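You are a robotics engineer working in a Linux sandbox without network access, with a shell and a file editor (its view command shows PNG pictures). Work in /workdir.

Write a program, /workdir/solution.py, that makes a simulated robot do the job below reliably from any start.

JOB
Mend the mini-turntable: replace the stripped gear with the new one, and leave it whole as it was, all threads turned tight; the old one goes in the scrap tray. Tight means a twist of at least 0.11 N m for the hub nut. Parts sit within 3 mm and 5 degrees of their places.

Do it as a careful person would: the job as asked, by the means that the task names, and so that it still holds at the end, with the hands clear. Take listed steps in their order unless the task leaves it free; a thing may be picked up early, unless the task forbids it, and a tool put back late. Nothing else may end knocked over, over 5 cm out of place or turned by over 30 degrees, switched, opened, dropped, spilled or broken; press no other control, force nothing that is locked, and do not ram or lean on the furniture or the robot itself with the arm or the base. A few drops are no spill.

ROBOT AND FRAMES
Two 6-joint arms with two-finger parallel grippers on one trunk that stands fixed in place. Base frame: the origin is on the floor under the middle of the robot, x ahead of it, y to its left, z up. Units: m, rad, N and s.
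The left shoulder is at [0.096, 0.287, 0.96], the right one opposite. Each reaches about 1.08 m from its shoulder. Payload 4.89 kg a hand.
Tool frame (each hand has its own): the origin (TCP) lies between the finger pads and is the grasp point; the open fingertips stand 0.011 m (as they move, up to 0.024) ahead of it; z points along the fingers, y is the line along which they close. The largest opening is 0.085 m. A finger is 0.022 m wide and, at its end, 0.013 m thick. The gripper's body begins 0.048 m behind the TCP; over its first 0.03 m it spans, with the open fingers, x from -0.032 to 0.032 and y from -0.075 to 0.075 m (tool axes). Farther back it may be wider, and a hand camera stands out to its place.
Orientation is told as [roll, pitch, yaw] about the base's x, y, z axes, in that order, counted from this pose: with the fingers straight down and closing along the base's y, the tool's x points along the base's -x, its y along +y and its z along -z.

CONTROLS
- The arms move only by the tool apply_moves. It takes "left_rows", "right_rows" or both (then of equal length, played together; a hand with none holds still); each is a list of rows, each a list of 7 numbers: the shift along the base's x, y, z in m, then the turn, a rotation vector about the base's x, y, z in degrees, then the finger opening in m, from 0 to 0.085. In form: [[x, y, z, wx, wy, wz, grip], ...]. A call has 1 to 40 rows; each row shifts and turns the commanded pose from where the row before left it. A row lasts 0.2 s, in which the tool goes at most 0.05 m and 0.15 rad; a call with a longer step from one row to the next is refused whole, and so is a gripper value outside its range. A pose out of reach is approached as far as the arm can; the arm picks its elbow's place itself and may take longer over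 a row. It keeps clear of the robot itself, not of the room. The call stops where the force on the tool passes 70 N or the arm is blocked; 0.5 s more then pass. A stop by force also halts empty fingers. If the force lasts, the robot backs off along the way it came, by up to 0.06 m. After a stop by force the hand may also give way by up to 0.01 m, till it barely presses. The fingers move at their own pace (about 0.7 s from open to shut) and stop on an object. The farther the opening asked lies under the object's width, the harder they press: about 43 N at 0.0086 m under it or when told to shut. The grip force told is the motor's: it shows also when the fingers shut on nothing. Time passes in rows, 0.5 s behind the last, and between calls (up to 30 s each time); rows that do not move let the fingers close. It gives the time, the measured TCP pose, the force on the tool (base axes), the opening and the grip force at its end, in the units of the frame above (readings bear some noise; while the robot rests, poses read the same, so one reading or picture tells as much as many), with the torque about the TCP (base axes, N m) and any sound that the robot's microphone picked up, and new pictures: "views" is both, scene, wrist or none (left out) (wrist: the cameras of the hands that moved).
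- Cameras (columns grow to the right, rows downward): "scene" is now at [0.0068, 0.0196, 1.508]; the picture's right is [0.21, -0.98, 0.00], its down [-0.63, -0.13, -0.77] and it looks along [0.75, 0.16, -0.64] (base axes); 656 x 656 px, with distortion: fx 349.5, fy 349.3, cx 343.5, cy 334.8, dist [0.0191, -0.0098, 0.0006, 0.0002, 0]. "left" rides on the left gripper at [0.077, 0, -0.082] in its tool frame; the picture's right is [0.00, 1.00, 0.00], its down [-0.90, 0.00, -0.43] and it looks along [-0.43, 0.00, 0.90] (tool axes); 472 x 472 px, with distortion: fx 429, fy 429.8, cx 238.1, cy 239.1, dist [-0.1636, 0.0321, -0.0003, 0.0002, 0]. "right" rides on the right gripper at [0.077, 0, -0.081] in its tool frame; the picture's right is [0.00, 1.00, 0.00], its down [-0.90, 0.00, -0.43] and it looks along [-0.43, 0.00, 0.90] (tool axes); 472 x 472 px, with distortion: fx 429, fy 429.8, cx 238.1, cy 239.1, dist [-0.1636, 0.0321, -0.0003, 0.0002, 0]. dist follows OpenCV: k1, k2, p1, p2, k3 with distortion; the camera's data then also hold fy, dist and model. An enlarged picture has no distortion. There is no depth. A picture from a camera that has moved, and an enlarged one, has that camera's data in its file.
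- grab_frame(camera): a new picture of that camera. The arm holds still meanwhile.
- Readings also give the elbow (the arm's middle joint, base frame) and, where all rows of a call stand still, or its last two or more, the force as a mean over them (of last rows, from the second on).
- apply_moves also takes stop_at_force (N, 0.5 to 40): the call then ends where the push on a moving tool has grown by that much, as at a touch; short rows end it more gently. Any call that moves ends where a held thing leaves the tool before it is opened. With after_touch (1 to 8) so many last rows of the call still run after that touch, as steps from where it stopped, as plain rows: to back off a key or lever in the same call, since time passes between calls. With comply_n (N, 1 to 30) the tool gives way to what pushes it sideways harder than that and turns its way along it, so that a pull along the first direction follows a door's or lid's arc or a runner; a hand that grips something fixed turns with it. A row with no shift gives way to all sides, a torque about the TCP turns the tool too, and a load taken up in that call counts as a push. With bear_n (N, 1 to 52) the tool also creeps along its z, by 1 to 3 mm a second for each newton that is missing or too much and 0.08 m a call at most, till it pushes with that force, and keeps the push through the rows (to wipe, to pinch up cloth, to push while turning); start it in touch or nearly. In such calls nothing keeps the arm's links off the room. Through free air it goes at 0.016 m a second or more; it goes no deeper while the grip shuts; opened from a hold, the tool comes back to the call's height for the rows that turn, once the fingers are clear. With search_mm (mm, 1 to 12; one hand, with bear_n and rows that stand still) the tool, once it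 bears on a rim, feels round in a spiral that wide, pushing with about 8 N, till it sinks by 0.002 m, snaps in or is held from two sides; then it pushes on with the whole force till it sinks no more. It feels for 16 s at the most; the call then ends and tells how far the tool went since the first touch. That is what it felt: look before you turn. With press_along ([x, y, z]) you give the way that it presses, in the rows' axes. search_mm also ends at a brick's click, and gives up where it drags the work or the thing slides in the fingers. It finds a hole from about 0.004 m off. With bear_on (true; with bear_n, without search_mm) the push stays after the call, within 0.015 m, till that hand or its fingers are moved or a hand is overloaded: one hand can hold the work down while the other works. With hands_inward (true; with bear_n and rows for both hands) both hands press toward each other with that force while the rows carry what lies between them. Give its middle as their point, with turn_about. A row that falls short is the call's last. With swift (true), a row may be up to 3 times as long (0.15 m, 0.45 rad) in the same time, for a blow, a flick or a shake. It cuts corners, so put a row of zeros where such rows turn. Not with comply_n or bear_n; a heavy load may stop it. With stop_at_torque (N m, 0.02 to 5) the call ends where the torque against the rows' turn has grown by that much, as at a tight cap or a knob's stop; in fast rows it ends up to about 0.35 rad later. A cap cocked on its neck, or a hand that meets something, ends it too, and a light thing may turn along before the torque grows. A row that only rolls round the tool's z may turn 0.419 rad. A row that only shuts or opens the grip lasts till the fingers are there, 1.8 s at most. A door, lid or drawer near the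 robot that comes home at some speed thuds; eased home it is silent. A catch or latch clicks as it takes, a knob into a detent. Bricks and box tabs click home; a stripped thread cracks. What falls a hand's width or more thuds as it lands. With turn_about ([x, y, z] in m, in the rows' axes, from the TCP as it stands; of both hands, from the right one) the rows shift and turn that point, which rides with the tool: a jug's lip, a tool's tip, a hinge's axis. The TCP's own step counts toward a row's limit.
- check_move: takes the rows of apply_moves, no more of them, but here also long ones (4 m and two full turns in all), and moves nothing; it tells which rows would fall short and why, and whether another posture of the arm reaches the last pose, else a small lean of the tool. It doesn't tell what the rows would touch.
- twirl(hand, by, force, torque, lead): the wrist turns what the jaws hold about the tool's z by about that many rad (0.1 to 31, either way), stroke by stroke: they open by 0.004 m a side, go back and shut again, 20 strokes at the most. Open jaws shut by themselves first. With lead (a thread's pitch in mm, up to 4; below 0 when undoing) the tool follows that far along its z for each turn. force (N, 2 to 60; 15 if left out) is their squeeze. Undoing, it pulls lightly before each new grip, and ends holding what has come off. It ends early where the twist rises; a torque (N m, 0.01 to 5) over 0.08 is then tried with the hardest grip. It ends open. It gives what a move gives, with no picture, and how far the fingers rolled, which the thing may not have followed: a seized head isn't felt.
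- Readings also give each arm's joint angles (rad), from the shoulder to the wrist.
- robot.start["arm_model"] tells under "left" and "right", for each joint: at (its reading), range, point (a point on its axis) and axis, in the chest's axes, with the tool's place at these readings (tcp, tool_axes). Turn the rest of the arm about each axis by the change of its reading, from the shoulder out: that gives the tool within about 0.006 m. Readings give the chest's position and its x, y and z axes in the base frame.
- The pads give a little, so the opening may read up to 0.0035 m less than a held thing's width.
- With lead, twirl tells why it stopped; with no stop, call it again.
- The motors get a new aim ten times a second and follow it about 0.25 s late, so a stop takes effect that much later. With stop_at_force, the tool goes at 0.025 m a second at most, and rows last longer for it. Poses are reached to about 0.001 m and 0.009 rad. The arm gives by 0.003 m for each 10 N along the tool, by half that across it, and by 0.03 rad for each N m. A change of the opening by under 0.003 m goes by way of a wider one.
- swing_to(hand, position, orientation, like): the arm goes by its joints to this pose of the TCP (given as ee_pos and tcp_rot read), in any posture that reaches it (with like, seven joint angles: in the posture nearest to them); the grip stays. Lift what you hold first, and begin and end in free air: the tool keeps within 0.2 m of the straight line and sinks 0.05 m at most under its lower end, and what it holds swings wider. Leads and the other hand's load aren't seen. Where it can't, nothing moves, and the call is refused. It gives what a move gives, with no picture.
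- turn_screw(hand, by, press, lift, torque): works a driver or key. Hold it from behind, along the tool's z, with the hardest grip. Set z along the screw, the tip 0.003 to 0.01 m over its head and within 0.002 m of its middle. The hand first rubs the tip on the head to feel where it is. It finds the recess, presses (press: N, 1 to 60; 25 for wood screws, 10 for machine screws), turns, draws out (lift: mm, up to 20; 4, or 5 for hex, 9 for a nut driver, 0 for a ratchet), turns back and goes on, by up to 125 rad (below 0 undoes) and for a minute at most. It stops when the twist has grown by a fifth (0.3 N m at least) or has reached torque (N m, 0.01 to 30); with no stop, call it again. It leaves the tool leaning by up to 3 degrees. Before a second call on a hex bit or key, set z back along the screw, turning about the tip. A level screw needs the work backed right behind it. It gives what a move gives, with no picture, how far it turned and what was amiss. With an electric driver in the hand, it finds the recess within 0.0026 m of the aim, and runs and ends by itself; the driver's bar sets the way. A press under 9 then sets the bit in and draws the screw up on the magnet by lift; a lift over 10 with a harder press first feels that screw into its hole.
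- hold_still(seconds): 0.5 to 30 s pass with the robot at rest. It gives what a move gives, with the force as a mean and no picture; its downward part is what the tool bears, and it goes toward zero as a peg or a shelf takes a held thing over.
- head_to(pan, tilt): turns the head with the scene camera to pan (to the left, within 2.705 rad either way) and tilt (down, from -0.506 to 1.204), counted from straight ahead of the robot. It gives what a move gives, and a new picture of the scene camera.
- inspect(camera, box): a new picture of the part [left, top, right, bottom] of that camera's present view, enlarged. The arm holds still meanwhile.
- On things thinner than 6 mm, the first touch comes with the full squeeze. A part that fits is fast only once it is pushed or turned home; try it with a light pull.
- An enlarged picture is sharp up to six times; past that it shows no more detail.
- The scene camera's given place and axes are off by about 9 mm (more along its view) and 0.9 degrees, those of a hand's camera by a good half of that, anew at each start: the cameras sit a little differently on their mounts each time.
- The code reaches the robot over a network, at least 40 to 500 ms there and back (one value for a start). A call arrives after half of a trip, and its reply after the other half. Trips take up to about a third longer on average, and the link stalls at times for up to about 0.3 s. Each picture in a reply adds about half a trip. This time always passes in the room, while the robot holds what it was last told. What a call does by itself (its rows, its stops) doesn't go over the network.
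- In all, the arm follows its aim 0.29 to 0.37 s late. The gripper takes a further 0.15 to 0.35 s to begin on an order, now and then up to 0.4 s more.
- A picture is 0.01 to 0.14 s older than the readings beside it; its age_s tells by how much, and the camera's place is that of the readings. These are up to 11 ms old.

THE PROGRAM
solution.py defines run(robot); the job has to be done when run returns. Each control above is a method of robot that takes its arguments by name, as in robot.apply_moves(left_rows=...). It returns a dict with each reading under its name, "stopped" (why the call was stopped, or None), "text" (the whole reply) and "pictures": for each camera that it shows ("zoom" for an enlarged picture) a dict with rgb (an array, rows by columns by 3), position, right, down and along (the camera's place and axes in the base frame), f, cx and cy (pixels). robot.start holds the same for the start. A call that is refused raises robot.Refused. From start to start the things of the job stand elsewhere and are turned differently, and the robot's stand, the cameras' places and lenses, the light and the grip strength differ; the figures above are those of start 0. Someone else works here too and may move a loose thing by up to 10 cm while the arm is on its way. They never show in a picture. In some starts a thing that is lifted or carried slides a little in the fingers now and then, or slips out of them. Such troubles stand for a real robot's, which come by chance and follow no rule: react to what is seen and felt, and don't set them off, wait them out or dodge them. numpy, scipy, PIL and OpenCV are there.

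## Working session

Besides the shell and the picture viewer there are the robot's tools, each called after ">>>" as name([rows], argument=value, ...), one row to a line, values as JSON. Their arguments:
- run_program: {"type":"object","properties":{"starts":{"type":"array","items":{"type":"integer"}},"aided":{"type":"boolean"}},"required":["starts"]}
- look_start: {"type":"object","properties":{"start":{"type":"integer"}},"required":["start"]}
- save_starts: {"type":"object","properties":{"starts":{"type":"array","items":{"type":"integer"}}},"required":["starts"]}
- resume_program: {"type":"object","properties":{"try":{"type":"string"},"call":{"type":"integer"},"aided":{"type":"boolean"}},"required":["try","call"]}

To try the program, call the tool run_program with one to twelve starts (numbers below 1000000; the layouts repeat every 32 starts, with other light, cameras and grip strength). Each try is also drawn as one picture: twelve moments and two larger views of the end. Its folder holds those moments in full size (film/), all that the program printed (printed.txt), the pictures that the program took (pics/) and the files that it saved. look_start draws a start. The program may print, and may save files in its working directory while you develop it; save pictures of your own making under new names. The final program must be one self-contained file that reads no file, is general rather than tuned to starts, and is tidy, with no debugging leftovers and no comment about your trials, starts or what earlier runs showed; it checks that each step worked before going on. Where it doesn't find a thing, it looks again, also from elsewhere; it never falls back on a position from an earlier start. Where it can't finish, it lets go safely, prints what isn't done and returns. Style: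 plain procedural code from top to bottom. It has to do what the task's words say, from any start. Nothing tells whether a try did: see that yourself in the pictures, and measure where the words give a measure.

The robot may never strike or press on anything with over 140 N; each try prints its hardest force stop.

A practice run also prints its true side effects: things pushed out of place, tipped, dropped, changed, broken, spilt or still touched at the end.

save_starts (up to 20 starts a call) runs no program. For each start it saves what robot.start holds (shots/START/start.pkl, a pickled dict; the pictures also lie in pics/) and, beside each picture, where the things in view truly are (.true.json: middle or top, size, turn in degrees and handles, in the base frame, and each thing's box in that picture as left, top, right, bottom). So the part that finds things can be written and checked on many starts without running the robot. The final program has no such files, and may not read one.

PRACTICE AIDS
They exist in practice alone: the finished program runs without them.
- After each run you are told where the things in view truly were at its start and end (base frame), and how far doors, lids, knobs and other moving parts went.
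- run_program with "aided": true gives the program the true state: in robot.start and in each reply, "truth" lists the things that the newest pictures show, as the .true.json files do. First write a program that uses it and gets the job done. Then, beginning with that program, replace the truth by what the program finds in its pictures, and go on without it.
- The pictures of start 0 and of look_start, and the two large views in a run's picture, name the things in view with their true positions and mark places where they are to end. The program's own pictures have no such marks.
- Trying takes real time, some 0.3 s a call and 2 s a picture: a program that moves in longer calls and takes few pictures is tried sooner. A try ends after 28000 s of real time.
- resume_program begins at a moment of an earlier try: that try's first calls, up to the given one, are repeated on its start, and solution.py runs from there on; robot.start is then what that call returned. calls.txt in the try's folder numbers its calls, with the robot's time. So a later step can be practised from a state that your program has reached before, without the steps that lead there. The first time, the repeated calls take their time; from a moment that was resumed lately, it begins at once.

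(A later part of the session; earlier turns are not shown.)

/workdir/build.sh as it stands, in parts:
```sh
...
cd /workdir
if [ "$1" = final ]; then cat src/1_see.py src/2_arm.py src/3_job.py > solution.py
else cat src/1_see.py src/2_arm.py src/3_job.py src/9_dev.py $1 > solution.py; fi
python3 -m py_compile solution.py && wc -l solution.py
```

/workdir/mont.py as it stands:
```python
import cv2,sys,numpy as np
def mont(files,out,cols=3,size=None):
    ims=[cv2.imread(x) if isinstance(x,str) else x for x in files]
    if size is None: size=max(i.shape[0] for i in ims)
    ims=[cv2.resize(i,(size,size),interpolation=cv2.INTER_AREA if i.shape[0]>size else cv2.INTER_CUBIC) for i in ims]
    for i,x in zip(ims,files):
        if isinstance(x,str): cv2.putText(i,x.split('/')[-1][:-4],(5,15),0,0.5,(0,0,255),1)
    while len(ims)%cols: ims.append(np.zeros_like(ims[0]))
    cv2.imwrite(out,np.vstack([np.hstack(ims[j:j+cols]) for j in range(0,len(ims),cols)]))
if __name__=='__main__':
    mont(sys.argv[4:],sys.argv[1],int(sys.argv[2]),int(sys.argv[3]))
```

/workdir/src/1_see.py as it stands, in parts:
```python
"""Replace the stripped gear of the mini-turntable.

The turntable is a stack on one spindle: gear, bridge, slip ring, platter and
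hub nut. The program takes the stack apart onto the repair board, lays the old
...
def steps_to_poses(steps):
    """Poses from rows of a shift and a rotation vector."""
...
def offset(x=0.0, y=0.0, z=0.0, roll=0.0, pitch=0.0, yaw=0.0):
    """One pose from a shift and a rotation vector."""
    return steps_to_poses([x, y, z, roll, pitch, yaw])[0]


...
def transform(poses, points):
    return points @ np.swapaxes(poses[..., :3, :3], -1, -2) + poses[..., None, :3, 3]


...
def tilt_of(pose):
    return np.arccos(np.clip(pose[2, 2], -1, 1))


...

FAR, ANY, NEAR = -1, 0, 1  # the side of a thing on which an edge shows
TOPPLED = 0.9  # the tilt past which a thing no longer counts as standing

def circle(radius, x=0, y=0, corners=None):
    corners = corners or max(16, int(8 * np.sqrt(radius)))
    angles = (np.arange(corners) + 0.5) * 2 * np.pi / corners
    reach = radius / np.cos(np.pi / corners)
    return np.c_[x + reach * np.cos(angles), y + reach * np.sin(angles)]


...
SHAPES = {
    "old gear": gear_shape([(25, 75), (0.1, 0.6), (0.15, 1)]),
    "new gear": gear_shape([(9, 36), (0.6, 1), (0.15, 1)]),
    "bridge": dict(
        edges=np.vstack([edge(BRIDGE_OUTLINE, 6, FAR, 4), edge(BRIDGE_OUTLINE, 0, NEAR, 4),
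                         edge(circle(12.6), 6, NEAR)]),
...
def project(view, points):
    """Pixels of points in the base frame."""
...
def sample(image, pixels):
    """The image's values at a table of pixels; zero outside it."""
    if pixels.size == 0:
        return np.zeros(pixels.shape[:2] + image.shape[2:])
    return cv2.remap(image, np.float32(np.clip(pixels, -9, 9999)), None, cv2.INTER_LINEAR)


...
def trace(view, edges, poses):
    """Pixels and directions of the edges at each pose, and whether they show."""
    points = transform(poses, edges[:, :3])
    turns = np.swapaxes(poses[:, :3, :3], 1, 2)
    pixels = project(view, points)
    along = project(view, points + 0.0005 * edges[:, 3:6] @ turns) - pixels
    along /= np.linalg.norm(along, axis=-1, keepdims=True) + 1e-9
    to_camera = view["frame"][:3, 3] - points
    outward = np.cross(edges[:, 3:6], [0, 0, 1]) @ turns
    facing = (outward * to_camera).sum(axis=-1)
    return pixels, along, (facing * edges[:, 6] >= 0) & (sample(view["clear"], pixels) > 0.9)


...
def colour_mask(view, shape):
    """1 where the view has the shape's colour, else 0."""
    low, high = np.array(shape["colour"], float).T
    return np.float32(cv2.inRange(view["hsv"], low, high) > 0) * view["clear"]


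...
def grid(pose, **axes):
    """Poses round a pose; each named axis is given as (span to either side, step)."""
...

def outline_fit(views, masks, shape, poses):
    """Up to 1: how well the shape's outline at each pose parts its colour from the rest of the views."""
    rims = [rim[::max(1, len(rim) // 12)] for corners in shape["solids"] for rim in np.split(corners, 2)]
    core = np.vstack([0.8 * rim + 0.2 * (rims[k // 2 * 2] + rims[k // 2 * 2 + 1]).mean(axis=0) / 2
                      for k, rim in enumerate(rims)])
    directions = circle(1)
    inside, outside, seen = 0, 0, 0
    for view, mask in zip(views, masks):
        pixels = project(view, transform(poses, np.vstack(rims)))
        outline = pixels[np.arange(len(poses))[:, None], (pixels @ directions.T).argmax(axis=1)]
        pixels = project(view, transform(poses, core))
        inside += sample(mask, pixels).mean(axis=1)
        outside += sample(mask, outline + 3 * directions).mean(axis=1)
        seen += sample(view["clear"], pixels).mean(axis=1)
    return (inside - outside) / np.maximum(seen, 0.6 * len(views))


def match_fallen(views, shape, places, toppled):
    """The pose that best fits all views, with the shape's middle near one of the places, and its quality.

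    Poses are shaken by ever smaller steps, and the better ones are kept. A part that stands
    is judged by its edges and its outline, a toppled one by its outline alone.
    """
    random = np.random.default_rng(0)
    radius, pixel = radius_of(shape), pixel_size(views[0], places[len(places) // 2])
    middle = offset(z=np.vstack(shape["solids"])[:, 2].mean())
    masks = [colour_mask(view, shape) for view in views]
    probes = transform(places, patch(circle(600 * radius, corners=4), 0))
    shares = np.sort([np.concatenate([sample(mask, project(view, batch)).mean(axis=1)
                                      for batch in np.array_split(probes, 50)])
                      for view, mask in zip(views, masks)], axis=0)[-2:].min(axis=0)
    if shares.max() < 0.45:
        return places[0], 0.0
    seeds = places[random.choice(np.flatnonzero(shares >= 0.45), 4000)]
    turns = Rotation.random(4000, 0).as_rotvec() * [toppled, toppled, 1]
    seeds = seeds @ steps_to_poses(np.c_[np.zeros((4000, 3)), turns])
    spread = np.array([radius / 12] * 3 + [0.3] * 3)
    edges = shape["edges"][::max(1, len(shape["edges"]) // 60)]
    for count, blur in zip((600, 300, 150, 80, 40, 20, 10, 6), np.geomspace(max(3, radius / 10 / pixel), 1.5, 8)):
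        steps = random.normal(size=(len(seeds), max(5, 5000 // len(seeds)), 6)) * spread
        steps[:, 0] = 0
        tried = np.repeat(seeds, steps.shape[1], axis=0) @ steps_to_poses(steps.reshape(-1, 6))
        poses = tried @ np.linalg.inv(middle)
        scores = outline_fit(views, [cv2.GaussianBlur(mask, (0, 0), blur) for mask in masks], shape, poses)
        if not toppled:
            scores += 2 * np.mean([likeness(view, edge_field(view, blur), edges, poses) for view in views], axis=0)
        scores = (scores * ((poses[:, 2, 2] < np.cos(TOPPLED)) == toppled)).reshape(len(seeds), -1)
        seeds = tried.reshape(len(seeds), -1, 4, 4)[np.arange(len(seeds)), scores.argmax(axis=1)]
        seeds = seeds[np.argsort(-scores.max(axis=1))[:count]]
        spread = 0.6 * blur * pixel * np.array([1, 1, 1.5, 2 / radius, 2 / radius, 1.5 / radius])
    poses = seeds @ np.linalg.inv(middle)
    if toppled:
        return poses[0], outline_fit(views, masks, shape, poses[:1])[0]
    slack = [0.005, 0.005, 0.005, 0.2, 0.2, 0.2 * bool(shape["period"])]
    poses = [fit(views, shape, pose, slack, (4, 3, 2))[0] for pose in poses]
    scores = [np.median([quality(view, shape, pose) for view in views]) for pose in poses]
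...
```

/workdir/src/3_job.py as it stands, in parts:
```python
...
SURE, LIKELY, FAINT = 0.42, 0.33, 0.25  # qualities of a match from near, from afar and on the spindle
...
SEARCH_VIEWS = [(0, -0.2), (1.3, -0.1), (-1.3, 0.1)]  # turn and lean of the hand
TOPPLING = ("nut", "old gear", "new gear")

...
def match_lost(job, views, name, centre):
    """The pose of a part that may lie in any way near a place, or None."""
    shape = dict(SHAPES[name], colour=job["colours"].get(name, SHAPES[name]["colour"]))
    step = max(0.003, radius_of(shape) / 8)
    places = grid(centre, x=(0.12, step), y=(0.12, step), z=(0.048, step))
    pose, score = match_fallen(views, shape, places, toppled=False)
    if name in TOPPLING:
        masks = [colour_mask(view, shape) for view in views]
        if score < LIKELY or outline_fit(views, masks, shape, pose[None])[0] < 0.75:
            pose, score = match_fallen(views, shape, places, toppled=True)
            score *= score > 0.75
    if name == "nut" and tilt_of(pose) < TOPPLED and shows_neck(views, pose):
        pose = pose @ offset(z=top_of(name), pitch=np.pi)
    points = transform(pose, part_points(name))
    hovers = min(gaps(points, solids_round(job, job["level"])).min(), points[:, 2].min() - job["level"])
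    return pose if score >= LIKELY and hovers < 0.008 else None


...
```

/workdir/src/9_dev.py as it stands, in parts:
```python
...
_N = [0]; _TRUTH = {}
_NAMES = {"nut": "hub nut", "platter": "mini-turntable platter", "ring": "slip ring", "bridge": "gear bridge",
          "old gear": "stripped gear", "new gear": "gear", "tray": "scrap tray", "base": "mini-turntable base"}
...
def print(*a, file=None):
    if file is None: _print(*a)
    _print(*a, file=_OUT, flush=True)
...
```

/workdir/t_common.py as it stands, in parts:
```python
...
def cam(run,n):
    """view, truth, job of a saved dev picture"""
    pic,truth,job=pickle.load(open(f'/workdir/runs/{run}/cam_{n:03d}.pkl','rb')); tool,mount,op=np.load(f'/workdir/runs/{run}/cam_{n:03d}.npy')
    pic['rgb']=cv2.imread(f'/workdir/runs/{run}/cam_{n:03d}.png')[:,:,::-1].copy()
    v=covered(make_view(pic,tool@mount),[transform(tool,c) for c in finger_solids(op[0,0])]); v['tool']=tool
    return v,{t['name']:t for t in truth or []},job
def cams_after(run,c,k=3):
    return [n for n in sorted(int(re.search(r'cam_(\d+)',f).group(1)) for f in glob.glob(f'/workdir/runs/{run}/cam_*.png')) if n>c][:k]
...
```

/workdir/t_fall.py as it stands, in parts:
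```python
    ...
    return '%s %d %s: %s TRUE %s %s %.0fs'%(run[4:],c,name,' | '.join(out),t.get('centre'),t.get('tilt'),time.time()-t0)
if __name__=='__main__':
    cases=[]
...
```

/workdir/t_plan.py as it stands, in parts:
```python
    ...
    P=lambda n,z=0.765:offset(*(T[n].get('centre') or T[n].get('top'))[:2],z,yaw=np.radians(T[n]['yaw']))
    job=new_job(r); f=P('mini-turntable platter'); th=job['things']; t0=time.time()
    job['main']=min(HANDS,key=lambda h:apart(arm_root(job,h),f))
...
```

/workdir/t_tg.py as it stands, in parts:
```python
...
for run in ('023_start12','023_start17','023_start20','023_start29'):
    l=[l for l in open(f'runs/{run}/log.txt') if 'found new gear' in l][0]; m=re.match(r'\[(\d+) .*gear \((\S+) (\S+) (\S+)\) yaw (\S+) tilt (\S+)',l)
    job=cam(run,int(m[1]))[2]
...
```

View /workdir/v/nut2.png

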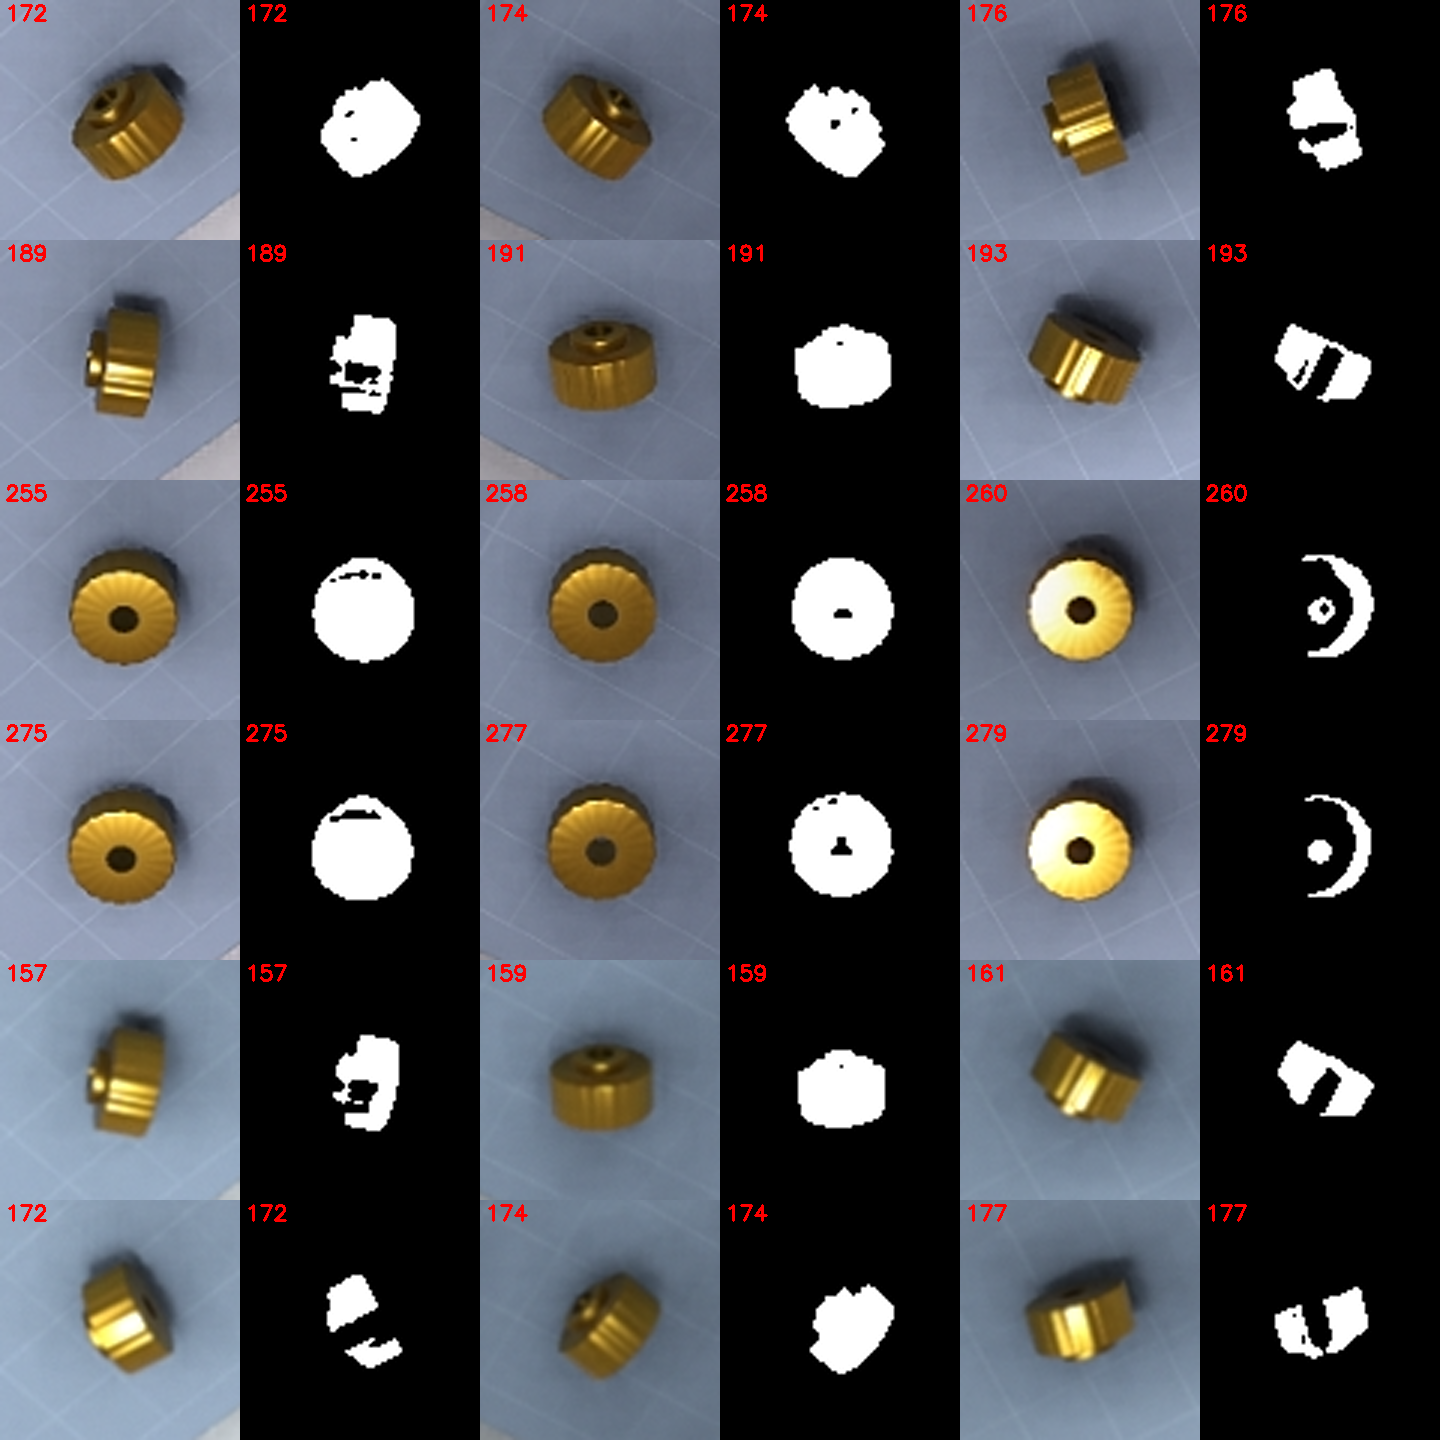

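```bash
cd /workdir && cat > t_nut3.py <<'EOF'
from t_common import *
ims=[]
def wire(v,pose,p,z=3):
    im=np.uint8(v['smooth'][:,:,::-1]); x,y=np.int32(p)
    im=cv2.copyMakeBorder(im,50,50,50,50,0)[y+10:y+90,x+10:x+90]
    im=cv2.resize(im,None,fx=z,fy=z,interpolation=cv2.INTER_CUBIC)
    if pose is not None:
      for c in SHAPES['nut']['solids']:
        for rim in np.split(c,2):
            cv2.polylines(im,[np.int32((project(v,transform(pose,rim))-[x-40,y-40]+.5)*z)],True,(255,0,255),1)
    return im
if __name__=='__main__':
  for a in sys.argv[1:]:
    run,c=a.split(':'); c=int(c)
    ns=cams_after(run,c)
    l=[l for l in open(f'runs/{run}/log.txt') if l.startswith('[%d '%ns[-1]) and 'found' in l][0]; m=re.match(r'\[(\d+) .*nut \((\S+) (\S+) (\S+)\) yaw (\S+) tilt (\S+)',l)
    pose=offset(*[float(m[k])/1000 for k in (2,3,4)],yaw=np.radians(float(m[5])))@offset(pitch=-np.radians(float(m[6])))
    for n in ns:
        v,t,job=cam(run,n)
        cc=t['hub nut'].get('centre') or t['hub nut'].get('top')
        I=wire(v,pose,project(v,np.array(cc))); cv2.putText(I,str(n),(5,20),0,.7,(0,0,255),2); ims.append(I)
    print(t['hub nut'])
  mont(ims,'v/nut2.png',6,240)
EOF
python3 t_nut3.py 024_start12:169 024_start12:185 024_start12:201 024_start12:217 024_start12:233 024_start17:154; sed -n 176,186p runs/024_start12/calls.txt | cut -c1-200; head -c 600 runs/024_start12/calls.txt
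```

```text
{'name': 'hub nut', 'centre': [0.679, 0.438, 0.777], 'size': [0.024, 0.024, 0.014], 'yaw': -52.0, 'tilt': 90, 'foot_top_z': [0.76, 0.794]}
{'name': 'hub nut', 'centre': [0.679, 0.442, 0.777], 'size': [0.024, 0.024, 0.014], 'yaw': -7.0, 'tilt': 90, 'foot_top_z': [0.76, 0.793]}
{'name': 'hub nut', 'centre': [0.679, 0.439, 0.777], 'size': [0.024, 0.024, 0.014], 'yaw': -46.0, 'tilt': 90, 'foot_top_z': [0.76, 0.794]}
{'name': 'hub nut', 'centre': [0.674, 0.442, 0.777], 'size': [0.024, 0.024, 0.014], 'yaw': -8.0, 'tilt': 90, 'foot_top_z': [0.762, 0.792]}
{'name': 'hub nut', 'centre': [0.664, 0.449, 0.777], 'size': [0.024, 0.024, 0.014], 'yaw': 138.0, 'tilt': 90, 'foot_top_z': [0.761, 0.793]}
{'name': 'hub nut', 'centre': [0.675, 0.432, 0.777], 'size': [0.024, 0.024, 0.014], 'yaw': 168.0, 'tilt': 90, 'foot_top_z': [0.76, 0.793]}
176 655.4 s grab_frame
177 682.3 s apply_moves
178 684.1 s apply_moves
179 685.5 s apply_moves
180 688.0 s apply_moves
181 690.4 s apply_moves
182 692.6 s apply_moves
183 694.0 s apply_moves
184 695.4 s apply_moves
185 697.1 s apply_moves
186 699.3 s apply_moves
1 1.2 s head_to
2 10.7 s apply_moves
3 12.1 s apply_moves
4 15.1 s apply_moves
5 16.4 s apply_moves
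6 16.7 s grab_frame
7 18.9 s apply_moves
8 20.3 s apply_moves
9 20.5 s grab_frame
10 23.1 s apply_moves
11 23.4 s grab_frame
12 27.2 s apply_moves
13 27.5 s grab_frame
14 30.9 s apply_moves
15 32.2 s apply_moves
16 32.5 s grab_frame
17 40.0 s apply_moves
18 40.2 s grab_frame
19 42.6 s apply_moves
20 42.9 s grab_frame
21 46.9 s apply_moves
22 47.2 s grab_frame
23 48.9 s apply_moves
24 51.1 s apply_moves
25 52.5 s apply_moves
26 52.8 s grab_frame
27 57.5 s apply_moves
28 57.8 s grab_frame
29 59.9 
```

View /workdir/v/nut2.png

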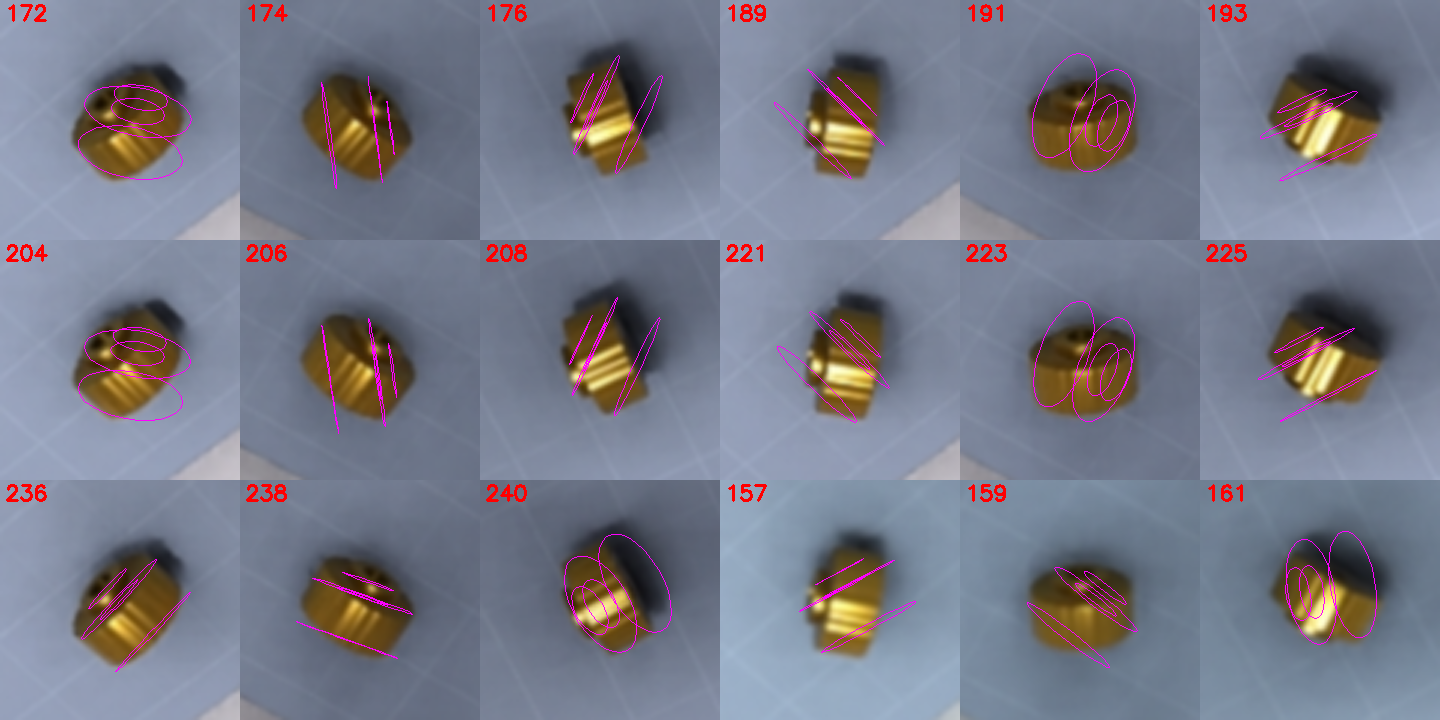

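```bash
cd /workdir && python3 - <<'EOF'
def sub(path, old, new, n=1):
    s=open(path).read(); assert s.count(old)==n, (s.count(old), old); open(path,'w').write(s.replace(old,new))
S,A,J='src/1_see.py','src/2_arm.py','src/3_job.py'
sub(S,'''    facing = (outward * to_camera).sum(axis=-1)
''','''    facing = (outward * to_camera).sum(axis=-1) * (poses[:, None, :3, 2] * to_camera).sum(axis=-1)
''')
sub(S,'''# the side of a thing on which an edge shows''','''# the side of a thing on which an edge shows from above''')
sub(S,'''def outline_fit(views, masks, shape, poses):''','''def silhouette(view, shape):
    """The colour mask with the gaps that highlights leave closed."""
    return cv2.morphologyEx(colour_mask(view, shape), cv2.MORPH_CLOSE,
                            cv2.getStructuringElement(cv2.MORPH_ELLIPSE, (13, 13)))


def outline_fit(views, masks, shape, poses):''')
sub(S,'''    masks = [colour_mask(view, shape) for view in views]
    probes''','''    masks = [silhouette(view, shape) for view in views]
    probes''')
sub(S,'''        if not toppled:
            scores += 2 * np.mean(''','''        scores += 2 * np.mean(''')
sub(J,'''        masks = [colour_mask(view, shape) for view in views]
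        if score < LIKELY or outline_fit(views, masks, shape, pose[None])[0] < 0.75:''','''        masks = [silhouette(view, shape) for view in views]
        if score < LIKELY or score < 0.65 and outline_fit(views, masks, shape, pose[None])[0] < 0.75:''')
EOF
cat > t_fall2.py <<'EOF'
from t_common import *
from t_nut3 import wire
NAMES = {"nut": "hub nut", "platter": "mini-turntable platter", "ring": "slip ring", "bridge": "gear bridge","old gear": "stripped gear", "new gear": "gear"}
want=sys.argv[1]; ims=[]; _mf=match_fallen; L=[]
def match_fallen(*a,**k):
    r=_mf(*a,**k); L.append(round(float(r[1]),2)); return r
for pat in sys.argv[2:]:
  for f in sorted(glob.glob(f'runs/{pat}/log.txt')):
    run=f.split('/')[1]; cnt=0
    for l in open(f):
        m=re.match(r'\[(\d+) .*FALLEN (nut|old gear|new gear|ring|bridge|platter) ',l)
        if not m or want not in m[2] and want!='all': continue
        cnt+=1
        if cnt>int(os.environ.get('MAX',99)): break
        ns=cams_after(run,int(m[1])); vs=[cam(run,n) for n in ns]
        if len(vs)<3: continue
        job=vs[0][2]; views=[v[0] for v in vs]; t={}
        for v in vs: t=v[1].get(NAMES[m[2]],t)
        centre=offset(*job['lost at'][:2,3],job['level']+0.035); L.clear(); t0=time.time()
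        job.setdefault('colours',{})
        p=match_lost(job,views,m[2],centre)
        if p is None: print(run,m[1],m[2],'NONE',L,t.get('centre'),t.get('tilt')); continue
        mid=(p@offset(z=t['size'][2]/2))[:3,3] if t else np.zeros(3)
        print(run,m[1],m[2],'tilt %.0f true %s'%(np.degrees(tilt_of(p)),t.get('tilt')),'miss',np.round(1000*(mid-t.get('centre',0)),0),L,'%.0fs'%(time.time()-t0),flush=True)
        if m[2]=='nut' and t.get('tilt',0)>5:
            for v,n in zip(views,ns):
                I=wire(v,p,project(v,mid)); cv2.putText(I,str(n),(5,20),0,.7,(0,0,255),2); ims.append(I)
if ims: mont(ims,'v/nut2.png',9,170)
EOF
python3 t_fall2.py nut 024_start12 > v/a.txt & python3 t_fall2.py nut '024_start1[37]' '024_start[347]' 023_start13 > v/b.txt; wait; cat v/a.txt v/b.txt
```

```text
024_start12 169 nut tilt 18 true 90 miss [ 0.  1. -3.] [] 20s
024_start12 185 nut tilt 76 true 90 miss [-0.  2. -0.] [] 37s
024_start12 201 nut tilt 69 true 90 miss [2. 2. 1.] [] 35s
024_start12 217 nut tilt 73 true 90 miss [ 0.  3. -1.] [] 39s
024_start12 233 nut tilt 68 true 90 miss [ 2.  4. -0.] [] 39s
024_start12 252 nut tilt 3 true 0 miss [ 0.  0. -1.] [] 21s
024_start12 272 nut tilt 3 true 0 miss [ 0. -1. -0.] [] 20s
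024_start12 289 nut tilt 2 true 0 miss [ 0. -0. -1.] [] 20s
024_start12 310 nut tilt 2 true 0 miss [ 0.  1. -0.] [] 20s
024_start12 328 nut tilt 74 true 90 miss [ 1.  3. -0.] [] 38s
024_start12 344 nut tilt 21 true 90 miss [-1.  0. -2.] [] 20s
024_start12 361 nut tilt 76 true 90 miss [ 1.  3. -1.] [] 27s
024_start12 376 nut tilt 77 true 90 miss [-1.  2.  1.] [] 23s
024_start12 392 nut tilt 89 true 90 miss [-2. -1.  2.] [] 21s
024_start12 410 nut tilt 1 true 0 miss [ 0.  0. -0.] [] 11s
024_start13 165 nut tilt 1 true 0 miss [ 0.  0. -0.] [] 20s
024_start13 182 nut tilt 3 true 0 miss [ 0.  0. -0.] [] 19s
024_start13 201 nut tilt 67 true 90 miss [ 0.  3. -2.] [] 34s
024_start17 154 nut tilt 76 true 90 miss [ 1.  3. -1.] [] 38s
024_start17 168 nut tilt 82 true 90 miss [-2.  1.  0.] [] 39s
024_start3 163 nut tilt 87 true 90 miss [-1.  1.  0.] [] 39s
024_start3 177 nut tilt 86 true 90 miss [-1. -0.  1.] [] 40s
024_start3 194 nut tilt 4 true 0 miss [ 0. -0. -1.] [] 21s
024_start4 166 nut tilt 1 true 0 miss [ 0. -0. -0.] [] 21s
024_start4 184 nut tilt 71 true 90 miss [ 1.  1. -1.] [] 36s
024_start4 201 nut tilt 169 true 180 miss [-1.  0. -1.] [] 18s
024_start4 218 nut tilt 83 true 90 miss [ 0. -2.  3.] [] 23s
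024_start4 235 nut tilt 1 true 0 miss [-0.  0. -0.] [] 12s
024_start7 177 nut tilt 25 true 90 miss [ 0. -0. -2.] [] 11s
024_start7 195 nut tilt 1 true 0 miss [-0. -0.  0.] [] 10s
023_start13 63 nut tilt 50 true 90 miss [ 2. -1. -1.] [] 11s
023_start13 92 nut tilt 4 true 90 miss [ 0. -1. -3.] [] 11s
023_start13 121 nut tilt 90 true 90 miss [-1. -1.  2.] [] 21s
023_start13 139 nut tilt 170 true 180 miss [-1.  1. -0.] [] 11s
```

```bash
cd /workdir && cat > t_nut4.py <<'EOF'
# fast offline bench: cached views, small search volume
from t_common import *
import t_common as T
from t_nut3 import wire
def cases(want,pats):
  NAMES = {"nut": "hub nut","old gear": "stripped gear", "new gear": "gear"}
  for pat in pats:
    for f in sorted(glob.glob(f'runs/{pat}/log.txt')):
      run=f.split('/')[1]
      for l in open(f):
        m=re.match(r'\[(\d+) .*FALLEN (nut|old gear|new gear) ',l)
        if not m or want not in m[2]: continue
        ns=cams_after(run,int(m[1])); vs=[cam(run,n) for n in ns]
        if len(vs)<3: continue
        t={}
        for v in vs: t=v[1].get(NAMES[m[2]],t)
        if t: yield run,ns,m[2],[v[0] for v in vs],vs[0][2],t
EOF
cat > t_nut5.py <<'EOF'
from t_nut4 import *
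import cProfile
c=next(cases('nut',['024_start12'])); run,ns,name,views,job,t=c
centre=offset(*job['lost at'][:2,3],job['level']+0.035)
cProfile.run("match_lost(job,views,name,centre)",sort='tottime')
EOF
python3 t_nut5.py | head -22
```

```text
         91254 function calls (91250 primitive calls) in 11.400 seconds

   Ordered by: internal time

   ncalls  tottime  percall  cumtime  percall filename:lineno(function)
     2156    4.301    0.002    4.500    0.002 <string>:220(project)
     3008    1.290    0.000    1.290    0.000 {method 'reduce' of 'numpy.ufunc' objects}
       90    1.042    0.012    1.042    0.012 {method 'argmax' of 'numpy.ndarray' objects}
     1933    0.996    0.001    1.004    0.001 <string>:40(transform)
       94    0.939    0.010    4.374    0.047 <string>:250(trace)
        9    0.773    0.086    4.667    0.519 <string>:450(outline_fit)
       40    0.368    0.009    1.100    0.028 <string>:276(edge_field)
      689    0.315    0.000    0.315    0.000 {remap}
     2158    0.204    0.000    0.207    0.000 shape_base.py:380(stack)
       40    0.196    0.005    4.707    0.118 <string>:286(likeness)
      762    0.149    0.000    0.149    0.000 _methods.py:98(_clip)
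       64    0.141    0.002    0.141    0.002 {GaussianBlur}
      689    0.108    0.000    0.578    0.001 <string>:233(sample)
      170    0.069    0.000    0.295    0.002 _linalg.py:2623(norm)
       80    0.055    0.001    0.055    0.001 {Sobel}
      600    0.050    0.000    0.105    0.000 <string>:20(steps_to_poses)
        2    0.037    0.018    0.117    0.058 <string>:324(grid)Traceback (most recent call last):
  File "/workdir/t_nut5.py", line 5, in <module>
    cProfile.run("match_lost(job,views,name,centre)",sort='tottime')
    ~~~~~~~~~~~~^^^^^^^^^^^^^^^^^^^^^^^^^^^^^^^^^^^^^^^^^^^^^^^^^^^^
    return _pyprofile._Utils(Profile).run(statement, filename, sort)
           ~~~~~~~~~~~~~~~~~~~~~~~~~~~~~~^^^^^^^^^^^^^^^^^^^^^^^^^^^
    self._show(prof, filename, sort)
    ~~~~~~~~~~^^^^^^^^^^^^^^^^^^^^^^
    prof.print_stats(sort)
    ~~~~~~~~~~~~~~~~^^^^^^
    pstats.Stats(self).strip_dirs().sort_stats(*sort).print_stats()
    ~~~~~~~~~~~~~~~~~~~~~~~~~~~~~~~~~~~~~~~~~~~~~~~~~~~~~~~~~~~~~^^
    self.print_line(func)
    ~~~~~~~~~~~~~~~^^^^^^
    print(f8(ct), end=' ', file=self.stream)
    ~~~~~^^^^^^^^^^^^^^^^^^^^^^^^^^^^^^^^^^^
BrokenPipeError: [Errno 32] Broken pipe
```

View /workdir/v/nut2.png

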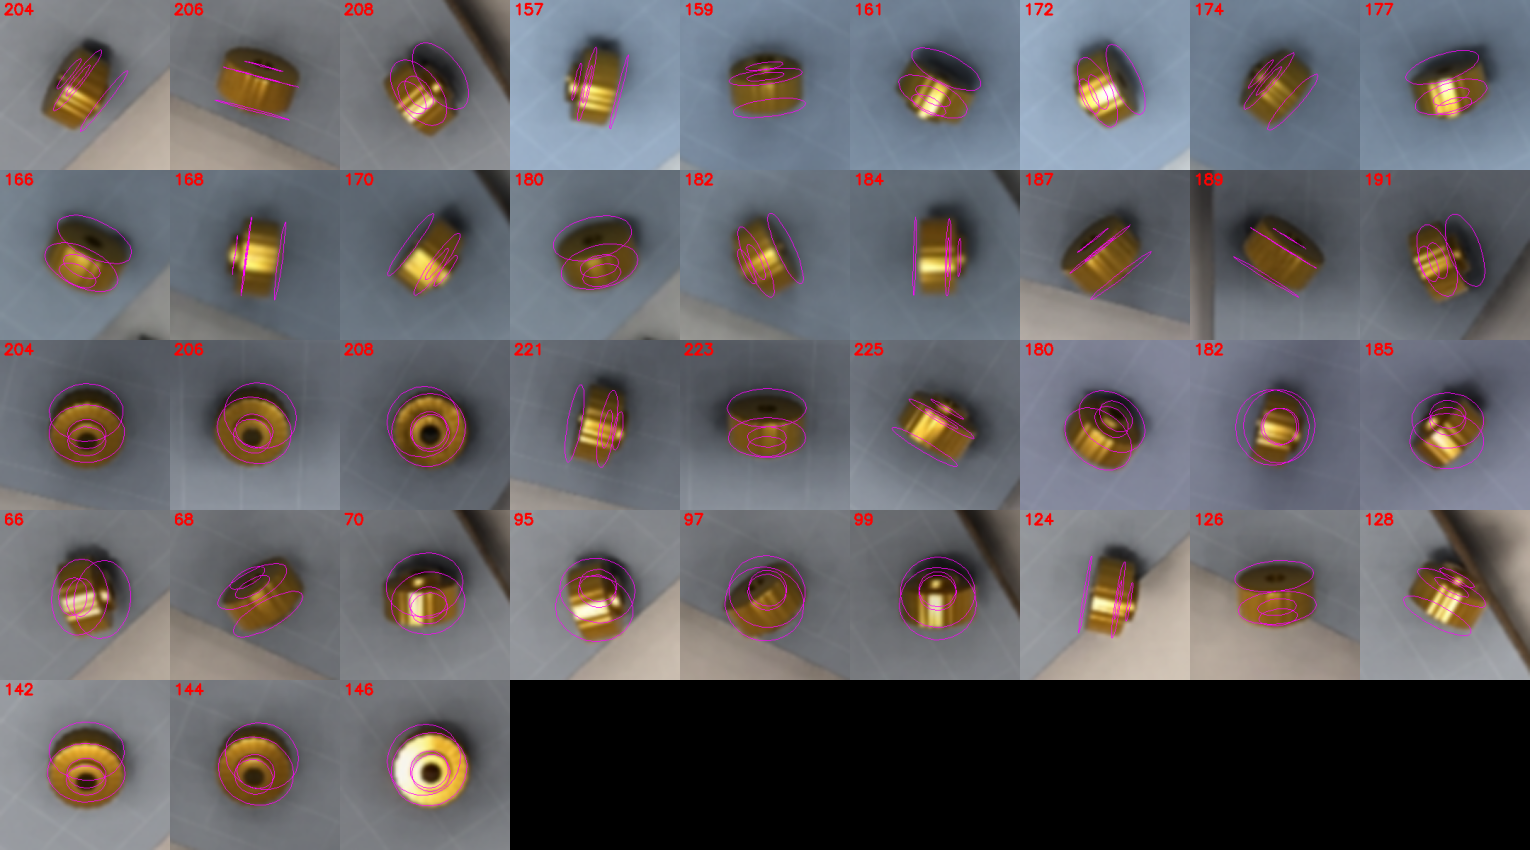

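```bash
cd /workdir && python3 - <<'EOF'
s=open('src/1_see.py').read()
a=s.index('def outline_fit'); b=s.index('def match_fallen')
s=s[:a]+'''def outline_fit(views, masks, shape, poses):
    """Up to 1: how well the shape's outline at each pose parts its colour from the rest of the views."""
    rims = [np.split(corners, 2) for corners in shape["solids"]]
    rims = [(rim[::max(1, len(rim) // 12)], np.vstack(pair).mean(axis=0)) for pair in rims for rim in pair]
    corners = np.vstack([rim for rim, _ in rims])
    core = np.vstack([0.85 * rim + 0.15 * middle for rim, middle in rims])
    directions = circle(1)
    inside, outside, seen = 0, 0, 0
    for view, mask in zip(views, masks):
        pixels = project(view, transform(poses, corners))
        outline = pixels[np.arange(len(poses))[:, None], (pixels @ directions.T).argmax(axis=1)] + directions
        sides = np.roll(outline, -1, axis=1) - outline
        lengths = np.linalg.norm(sides, axis=2)
        beyond = sum(sample(mask, outline + share * sides) for share in (0.17, 0.5, 0.83)) / 3
        outside += (beyond * lengths).sum(axis=1) / lengths.sum(axis=1)
        pixels = project(view, transform(poses, core))
        inside += sample(mask, pixels).mean(axis=1)
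        seen += sample(view["clear"], pixels).mean(axis=1)
    return (inside - outside) / np.maximum(seen, 0.6 * len(views))


'''+s[b:]
s=s.replace('scores += 2 * np.mean(','scores += (WT if toppled else 2) * np.mean(')
s=s.replace('TOPPLED = 0.9','WT = 0.5\nTOPPLED = 0.9')
open('src/1_see.py','w').write(s)
EOF
cat > t_nut6.py <<'EOF'
from t_nut4 import *
T.WT=float(sys.argv[1]); ims=[]
for run,ns,name,views,job,t in cases('nut',['024_start1[237]','024_start[347]','023_start13']):
    if t['tilt']!=90: continue
    if run=='024_start12' and ns[0] in (204,221,347,364): continue
    centre=offset(*job['lost at'][:2,3],job['level']+0.035)
    shape=dict(SHAPES[name],colour=job['colours'][name]); places=grid(centre,x=(.06,.003),y=(.06,.003),z=(.048,.003))
    p,s=match_fallen(views,shape,places,True); mid=(p@offset(z=0.007))[:3,3]
    print(run,ns[0],'tilt %.0f'%np.degrees(tilt_of(p)),'head %.0f'%np.degrees(np.arctan2(-p[1,2],-p[0,2])),'miss',np.round(1000*(mid-t['centre'])),'%.2f'%s,flush=True)
    for v,n in zip(views,ns):
        I=wire(v,p,project(v,np.array(t['centre']))); cv2.putText(I,str(n),(5,20),0,.7,(0,0,255),2); ims.append(I)
mont(ims,'v/nut_%s.png'%sys.argv[1],9,170)
EOF
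python3 t_nut6.py 0 > v/a.txt & python3 t_nut6.py 0.5 > v/b.txt; wait; paste v/a.txt <(cut -d' ' -f3- v/b.txt)
```

```text
024_start12 172 tilt 123 head -149 miss [2. 2. 0.] 0.86	tilt 100 head -148 miss [1. 1. 0.] 0.83
024_start12 189 tilt 135 head -110 miss [0. 2. 0.] 0.80	tilt 138 head -102 miss [ 0.  1. -2.] 0.82
024_start12 236 tilt 130 head -143 miss [2. 2. 1.] 0.82	tilt 138 head -118 miss [ 2.  1. -1.] 0.81
024_start12 331 tilt 141 head -120 miss [1. 3. 0.] 0.81	tilt 140 head -115 miss [ 1.  2. -1.] 0.81
024_start12 365 tilt 141 head -108 miss [0. 2. 1.] 0.80	tilt 139 head -108 miss [ 1.  2. -2.] 0.82
024_start12 379 tilt 59 head -48 miss [-1.  2. -1.] 0.80	tilt 64 head -51 miss [-1.  2. -0.] 0.82
024_start12 396 tilt 63 head -17 miss [-2.  0. -1.] 0.84	tilt 75 head -16 miss [-1.  0. -0.] 0.85
024_start13 204 tilt 62 head 47 miss [-1. -1. -1.] 0.87	tilt 66 head 52 miss [-1. -1. -0.] 0.84
024_start17 157 tilt 141 head -126 miss [0. 3. 1.] 0.77	tilt 76 head -95 miss [ 0.  2. -0.] 0.79
024_start17 172 tilt 57 head -48 miss [-1.  2. -1.] 0.77	tilt 82 head -55 miss [-1.  1.  1.] 0.78
024_start3 166 tilt 62 head -26 miss [-1.  1. -0.] 0.84	tilt 80 head -25 miss [-1.  1.  0.] 0.82
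024_start3 180 tilt 55 head 9 miss [-1. -0. -0.] 0.83	tilt 78 head 10 miss [-1. -0. -1.] 0.84
024_start4 187 tilt 65 head 53 miss [-1. -1. -1.] 0.84	tilt 70 head 55 miss [-1. -1.  1.] 0.85
024_start4 221 tilt 61 head 86 miss [ 1. -2.  0.] 0.84	tilt 64 head 87 miss [ 1. -2.  0.] 0.84
024_start7 180 tilt 130 head 156 miss [ 1. -2.  0.] 0.83	tilt 101 head 140 miss [-0. -1.  1.] 0.77
023_start13 66 tilt 146 head 124 miss [-0. -2.  2.] 0.82	tilt 56 head -66 miss [-0. -0.  0.] 0.78
023_start13 95 tilt 145 head 136 miss [ 0. -2.  1.] 0.82	tilt 55 head -65 miss [-0. -0.  0.] 0.80
023_start13 124 tilt 56 head 74 miss [-1. -1. -1.] 0.85	tilt 158 head 69 miss [-1. -1.  1.] 0.82
```

```bash
cd /workdir && python3 - <<'EOF'
def sub(path, old, new, n=1):
    s=open(path).read(); assert s.count(old)==n, (s.count(old), old); open(path,'w').write(s.replace(old,new))
S,A,J='src/1_see.py','src/2_arm.py','src/3_job.py'
sub(S,'def match_fallen(views, shape, places, toppled):','def match_fallen(views, shape, places, tilts):')
sub(S,'''    random = np.random.default_rng(0)
''','''    random, toppled = np.random.default_rng(0), tilts[0] > 0
''')
sub(S,'''    turns = Rotation.random(4000, 0).as_rotvec() * [toppled, toppled, 1]
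    seeds = seeds @ steps_to_poses(np.c_[np.zeros((4000, 3)), turns])
''','''    turns = random.uniform([0, tilts[0], 0], [2 * np.pi, tilts[1] * toppled, 2 * np.pi], (4000, 3))
    seeds[:, :3, :3] = Rotation.from_euler("ZYZ", turns).as_matrix()
''')
sub(S,'''        scores = (scores * ((poses[:, 2, 2] < np.cos(TOPPLED)) == toppled)).reshape(len(seeds), -1)
''','''        scores = (scores * (tilts[0] <= tilt_of(poses)) * (tilt_of(poses) <= tilts[1])).reshape(len(seeds), -1)
''')
sub(S,'np.clip(pose[2, 2], -1, 1)','np.clip(pose[..., 2, 2], -1, 1)')
sub(J,'match_fallen(views, shape, places, toppled=False)','match_fallen(views, shape, places, (0, TOPPLED))')
sub(J,'match_fallen(views, shape, places, toppled=True)','match_fallen(views, shape, places, TOPPLING[name])')
sub(J,'''TOPPLING = ("nut", "old gear", "new gear")''','''TOPPLING = {"nut": (1.47, 1.67), "old gear": (TOPPLED, np.pi), "new gear": (TOPPLED, np.pi)}  # least and most tilt''')
sub('src/9_dev.py','views, shape, places, toppled','views, shape, places, tilts')
sub('t_nut6.py','places,True)','places,(1.47,1.67))')
EOF
python3 t_nut6.py 0.3 > v/a.txt & python3 t_nut6.py 1 > v/b.txt; wait; paste v/a.txt <(cut -d' ' -f3- v/b.txt)
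```

```text
024_start12 172 tilt 94 head -142 miss [1. 1. 1.] 0.81	tilt 91 head -140 miss [0. 1. 1.] 0.80
024_start12 189 tilt 88 head -93 miss [ 0.  1. -0.] 0.83	tilt 85 head -94 miss [-0.  1.  0.] 0.76
024_start12 236 tilt 86 head -131 miss [1. 1. 1.] 0.80	tilt 88 head -134 miss [1. 1. 1.] 0.80
024_start12 331 tilt 87 head -104 miss [1. 1. 0.] 0.83	tilt 84 head -105 miss [1. 2. 0.] 0.73
024_start12 365 tilt 90 head -97 miss [0. 1. 0.] 0.82	tilt 84 head -97 miss [-0.  2.  1.] 0.74
024_start12 379 tilt 85 head -60 miss [-1.  1.  1.] 0.80	tilt 85 head -58 miss [-1.  1.  2.] 0.81
024_start12 396 tilt 84 head -16 miss [-1.  0.  1.] 0.81	tilt 84 head -15 miss [-1.  0.  1.] 0.76
024_start13 204 tilt 90 head 52 miss [-0.  0.  1.] 0.85	tilt 86 head 56 miss [-1. -0.  2.] 0.78
024_start17 157 tilt 84 head -103 miss [ 0.  2. -1.] 0.78	tilt 85 head -99 miss [ 0.  2. -2.] 0.70
024_start17 172 tilt 84 head -54 miss [-2.  1.  1.] 0.75	tilt 84 head -55 miss [-1.  1.  0.] 0.77
024_start3 166 tilt 84 head -24 miss [-1.  1.  1.] 0.80	tilt 89 head -27 miss [-1.  1.  1.] 0.80
024_start3 180 tilt 84 head 8 miss [-1.  0. -1.] 0.82	tilt 86 head 8 miss [-1. -0. -0.] 0.81
024_start4 187 tilt 85 head 59 miss [-1. -1.  2.] 0.81	tilt 86 head 57 miss [-1. -1.  2.] 0.80
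024_start4 221 tilt 86 head 88 miss [-0. -1.  1.] 0.83	tilt 85 head 91 miss [ 0. -1.  2.] 0.79
024_start7 180 tilt 89 head 134 miss [ 0. -1.  1.] 0.82	tilt 90 head 137 miss [ 1. -2.  0.] 0.77
023_start13 66 tilt 94 head 106 miss [-1. -1.  2.] 0.85	tilt 84 head -71 miss [-1. -1.  2.] 0.72
023_start13 95 tilt 94 head 105 miss [-0. -1.  1.] 0.83	tilt 93 head 106 miss [-0. -1.  2.] 0.84
023_start13 124 tilt 89 head 75 miss [-1. -0.  1.] 0.80	tilt 90 head 73 miss [-1. -1.  1.] 0.83
```

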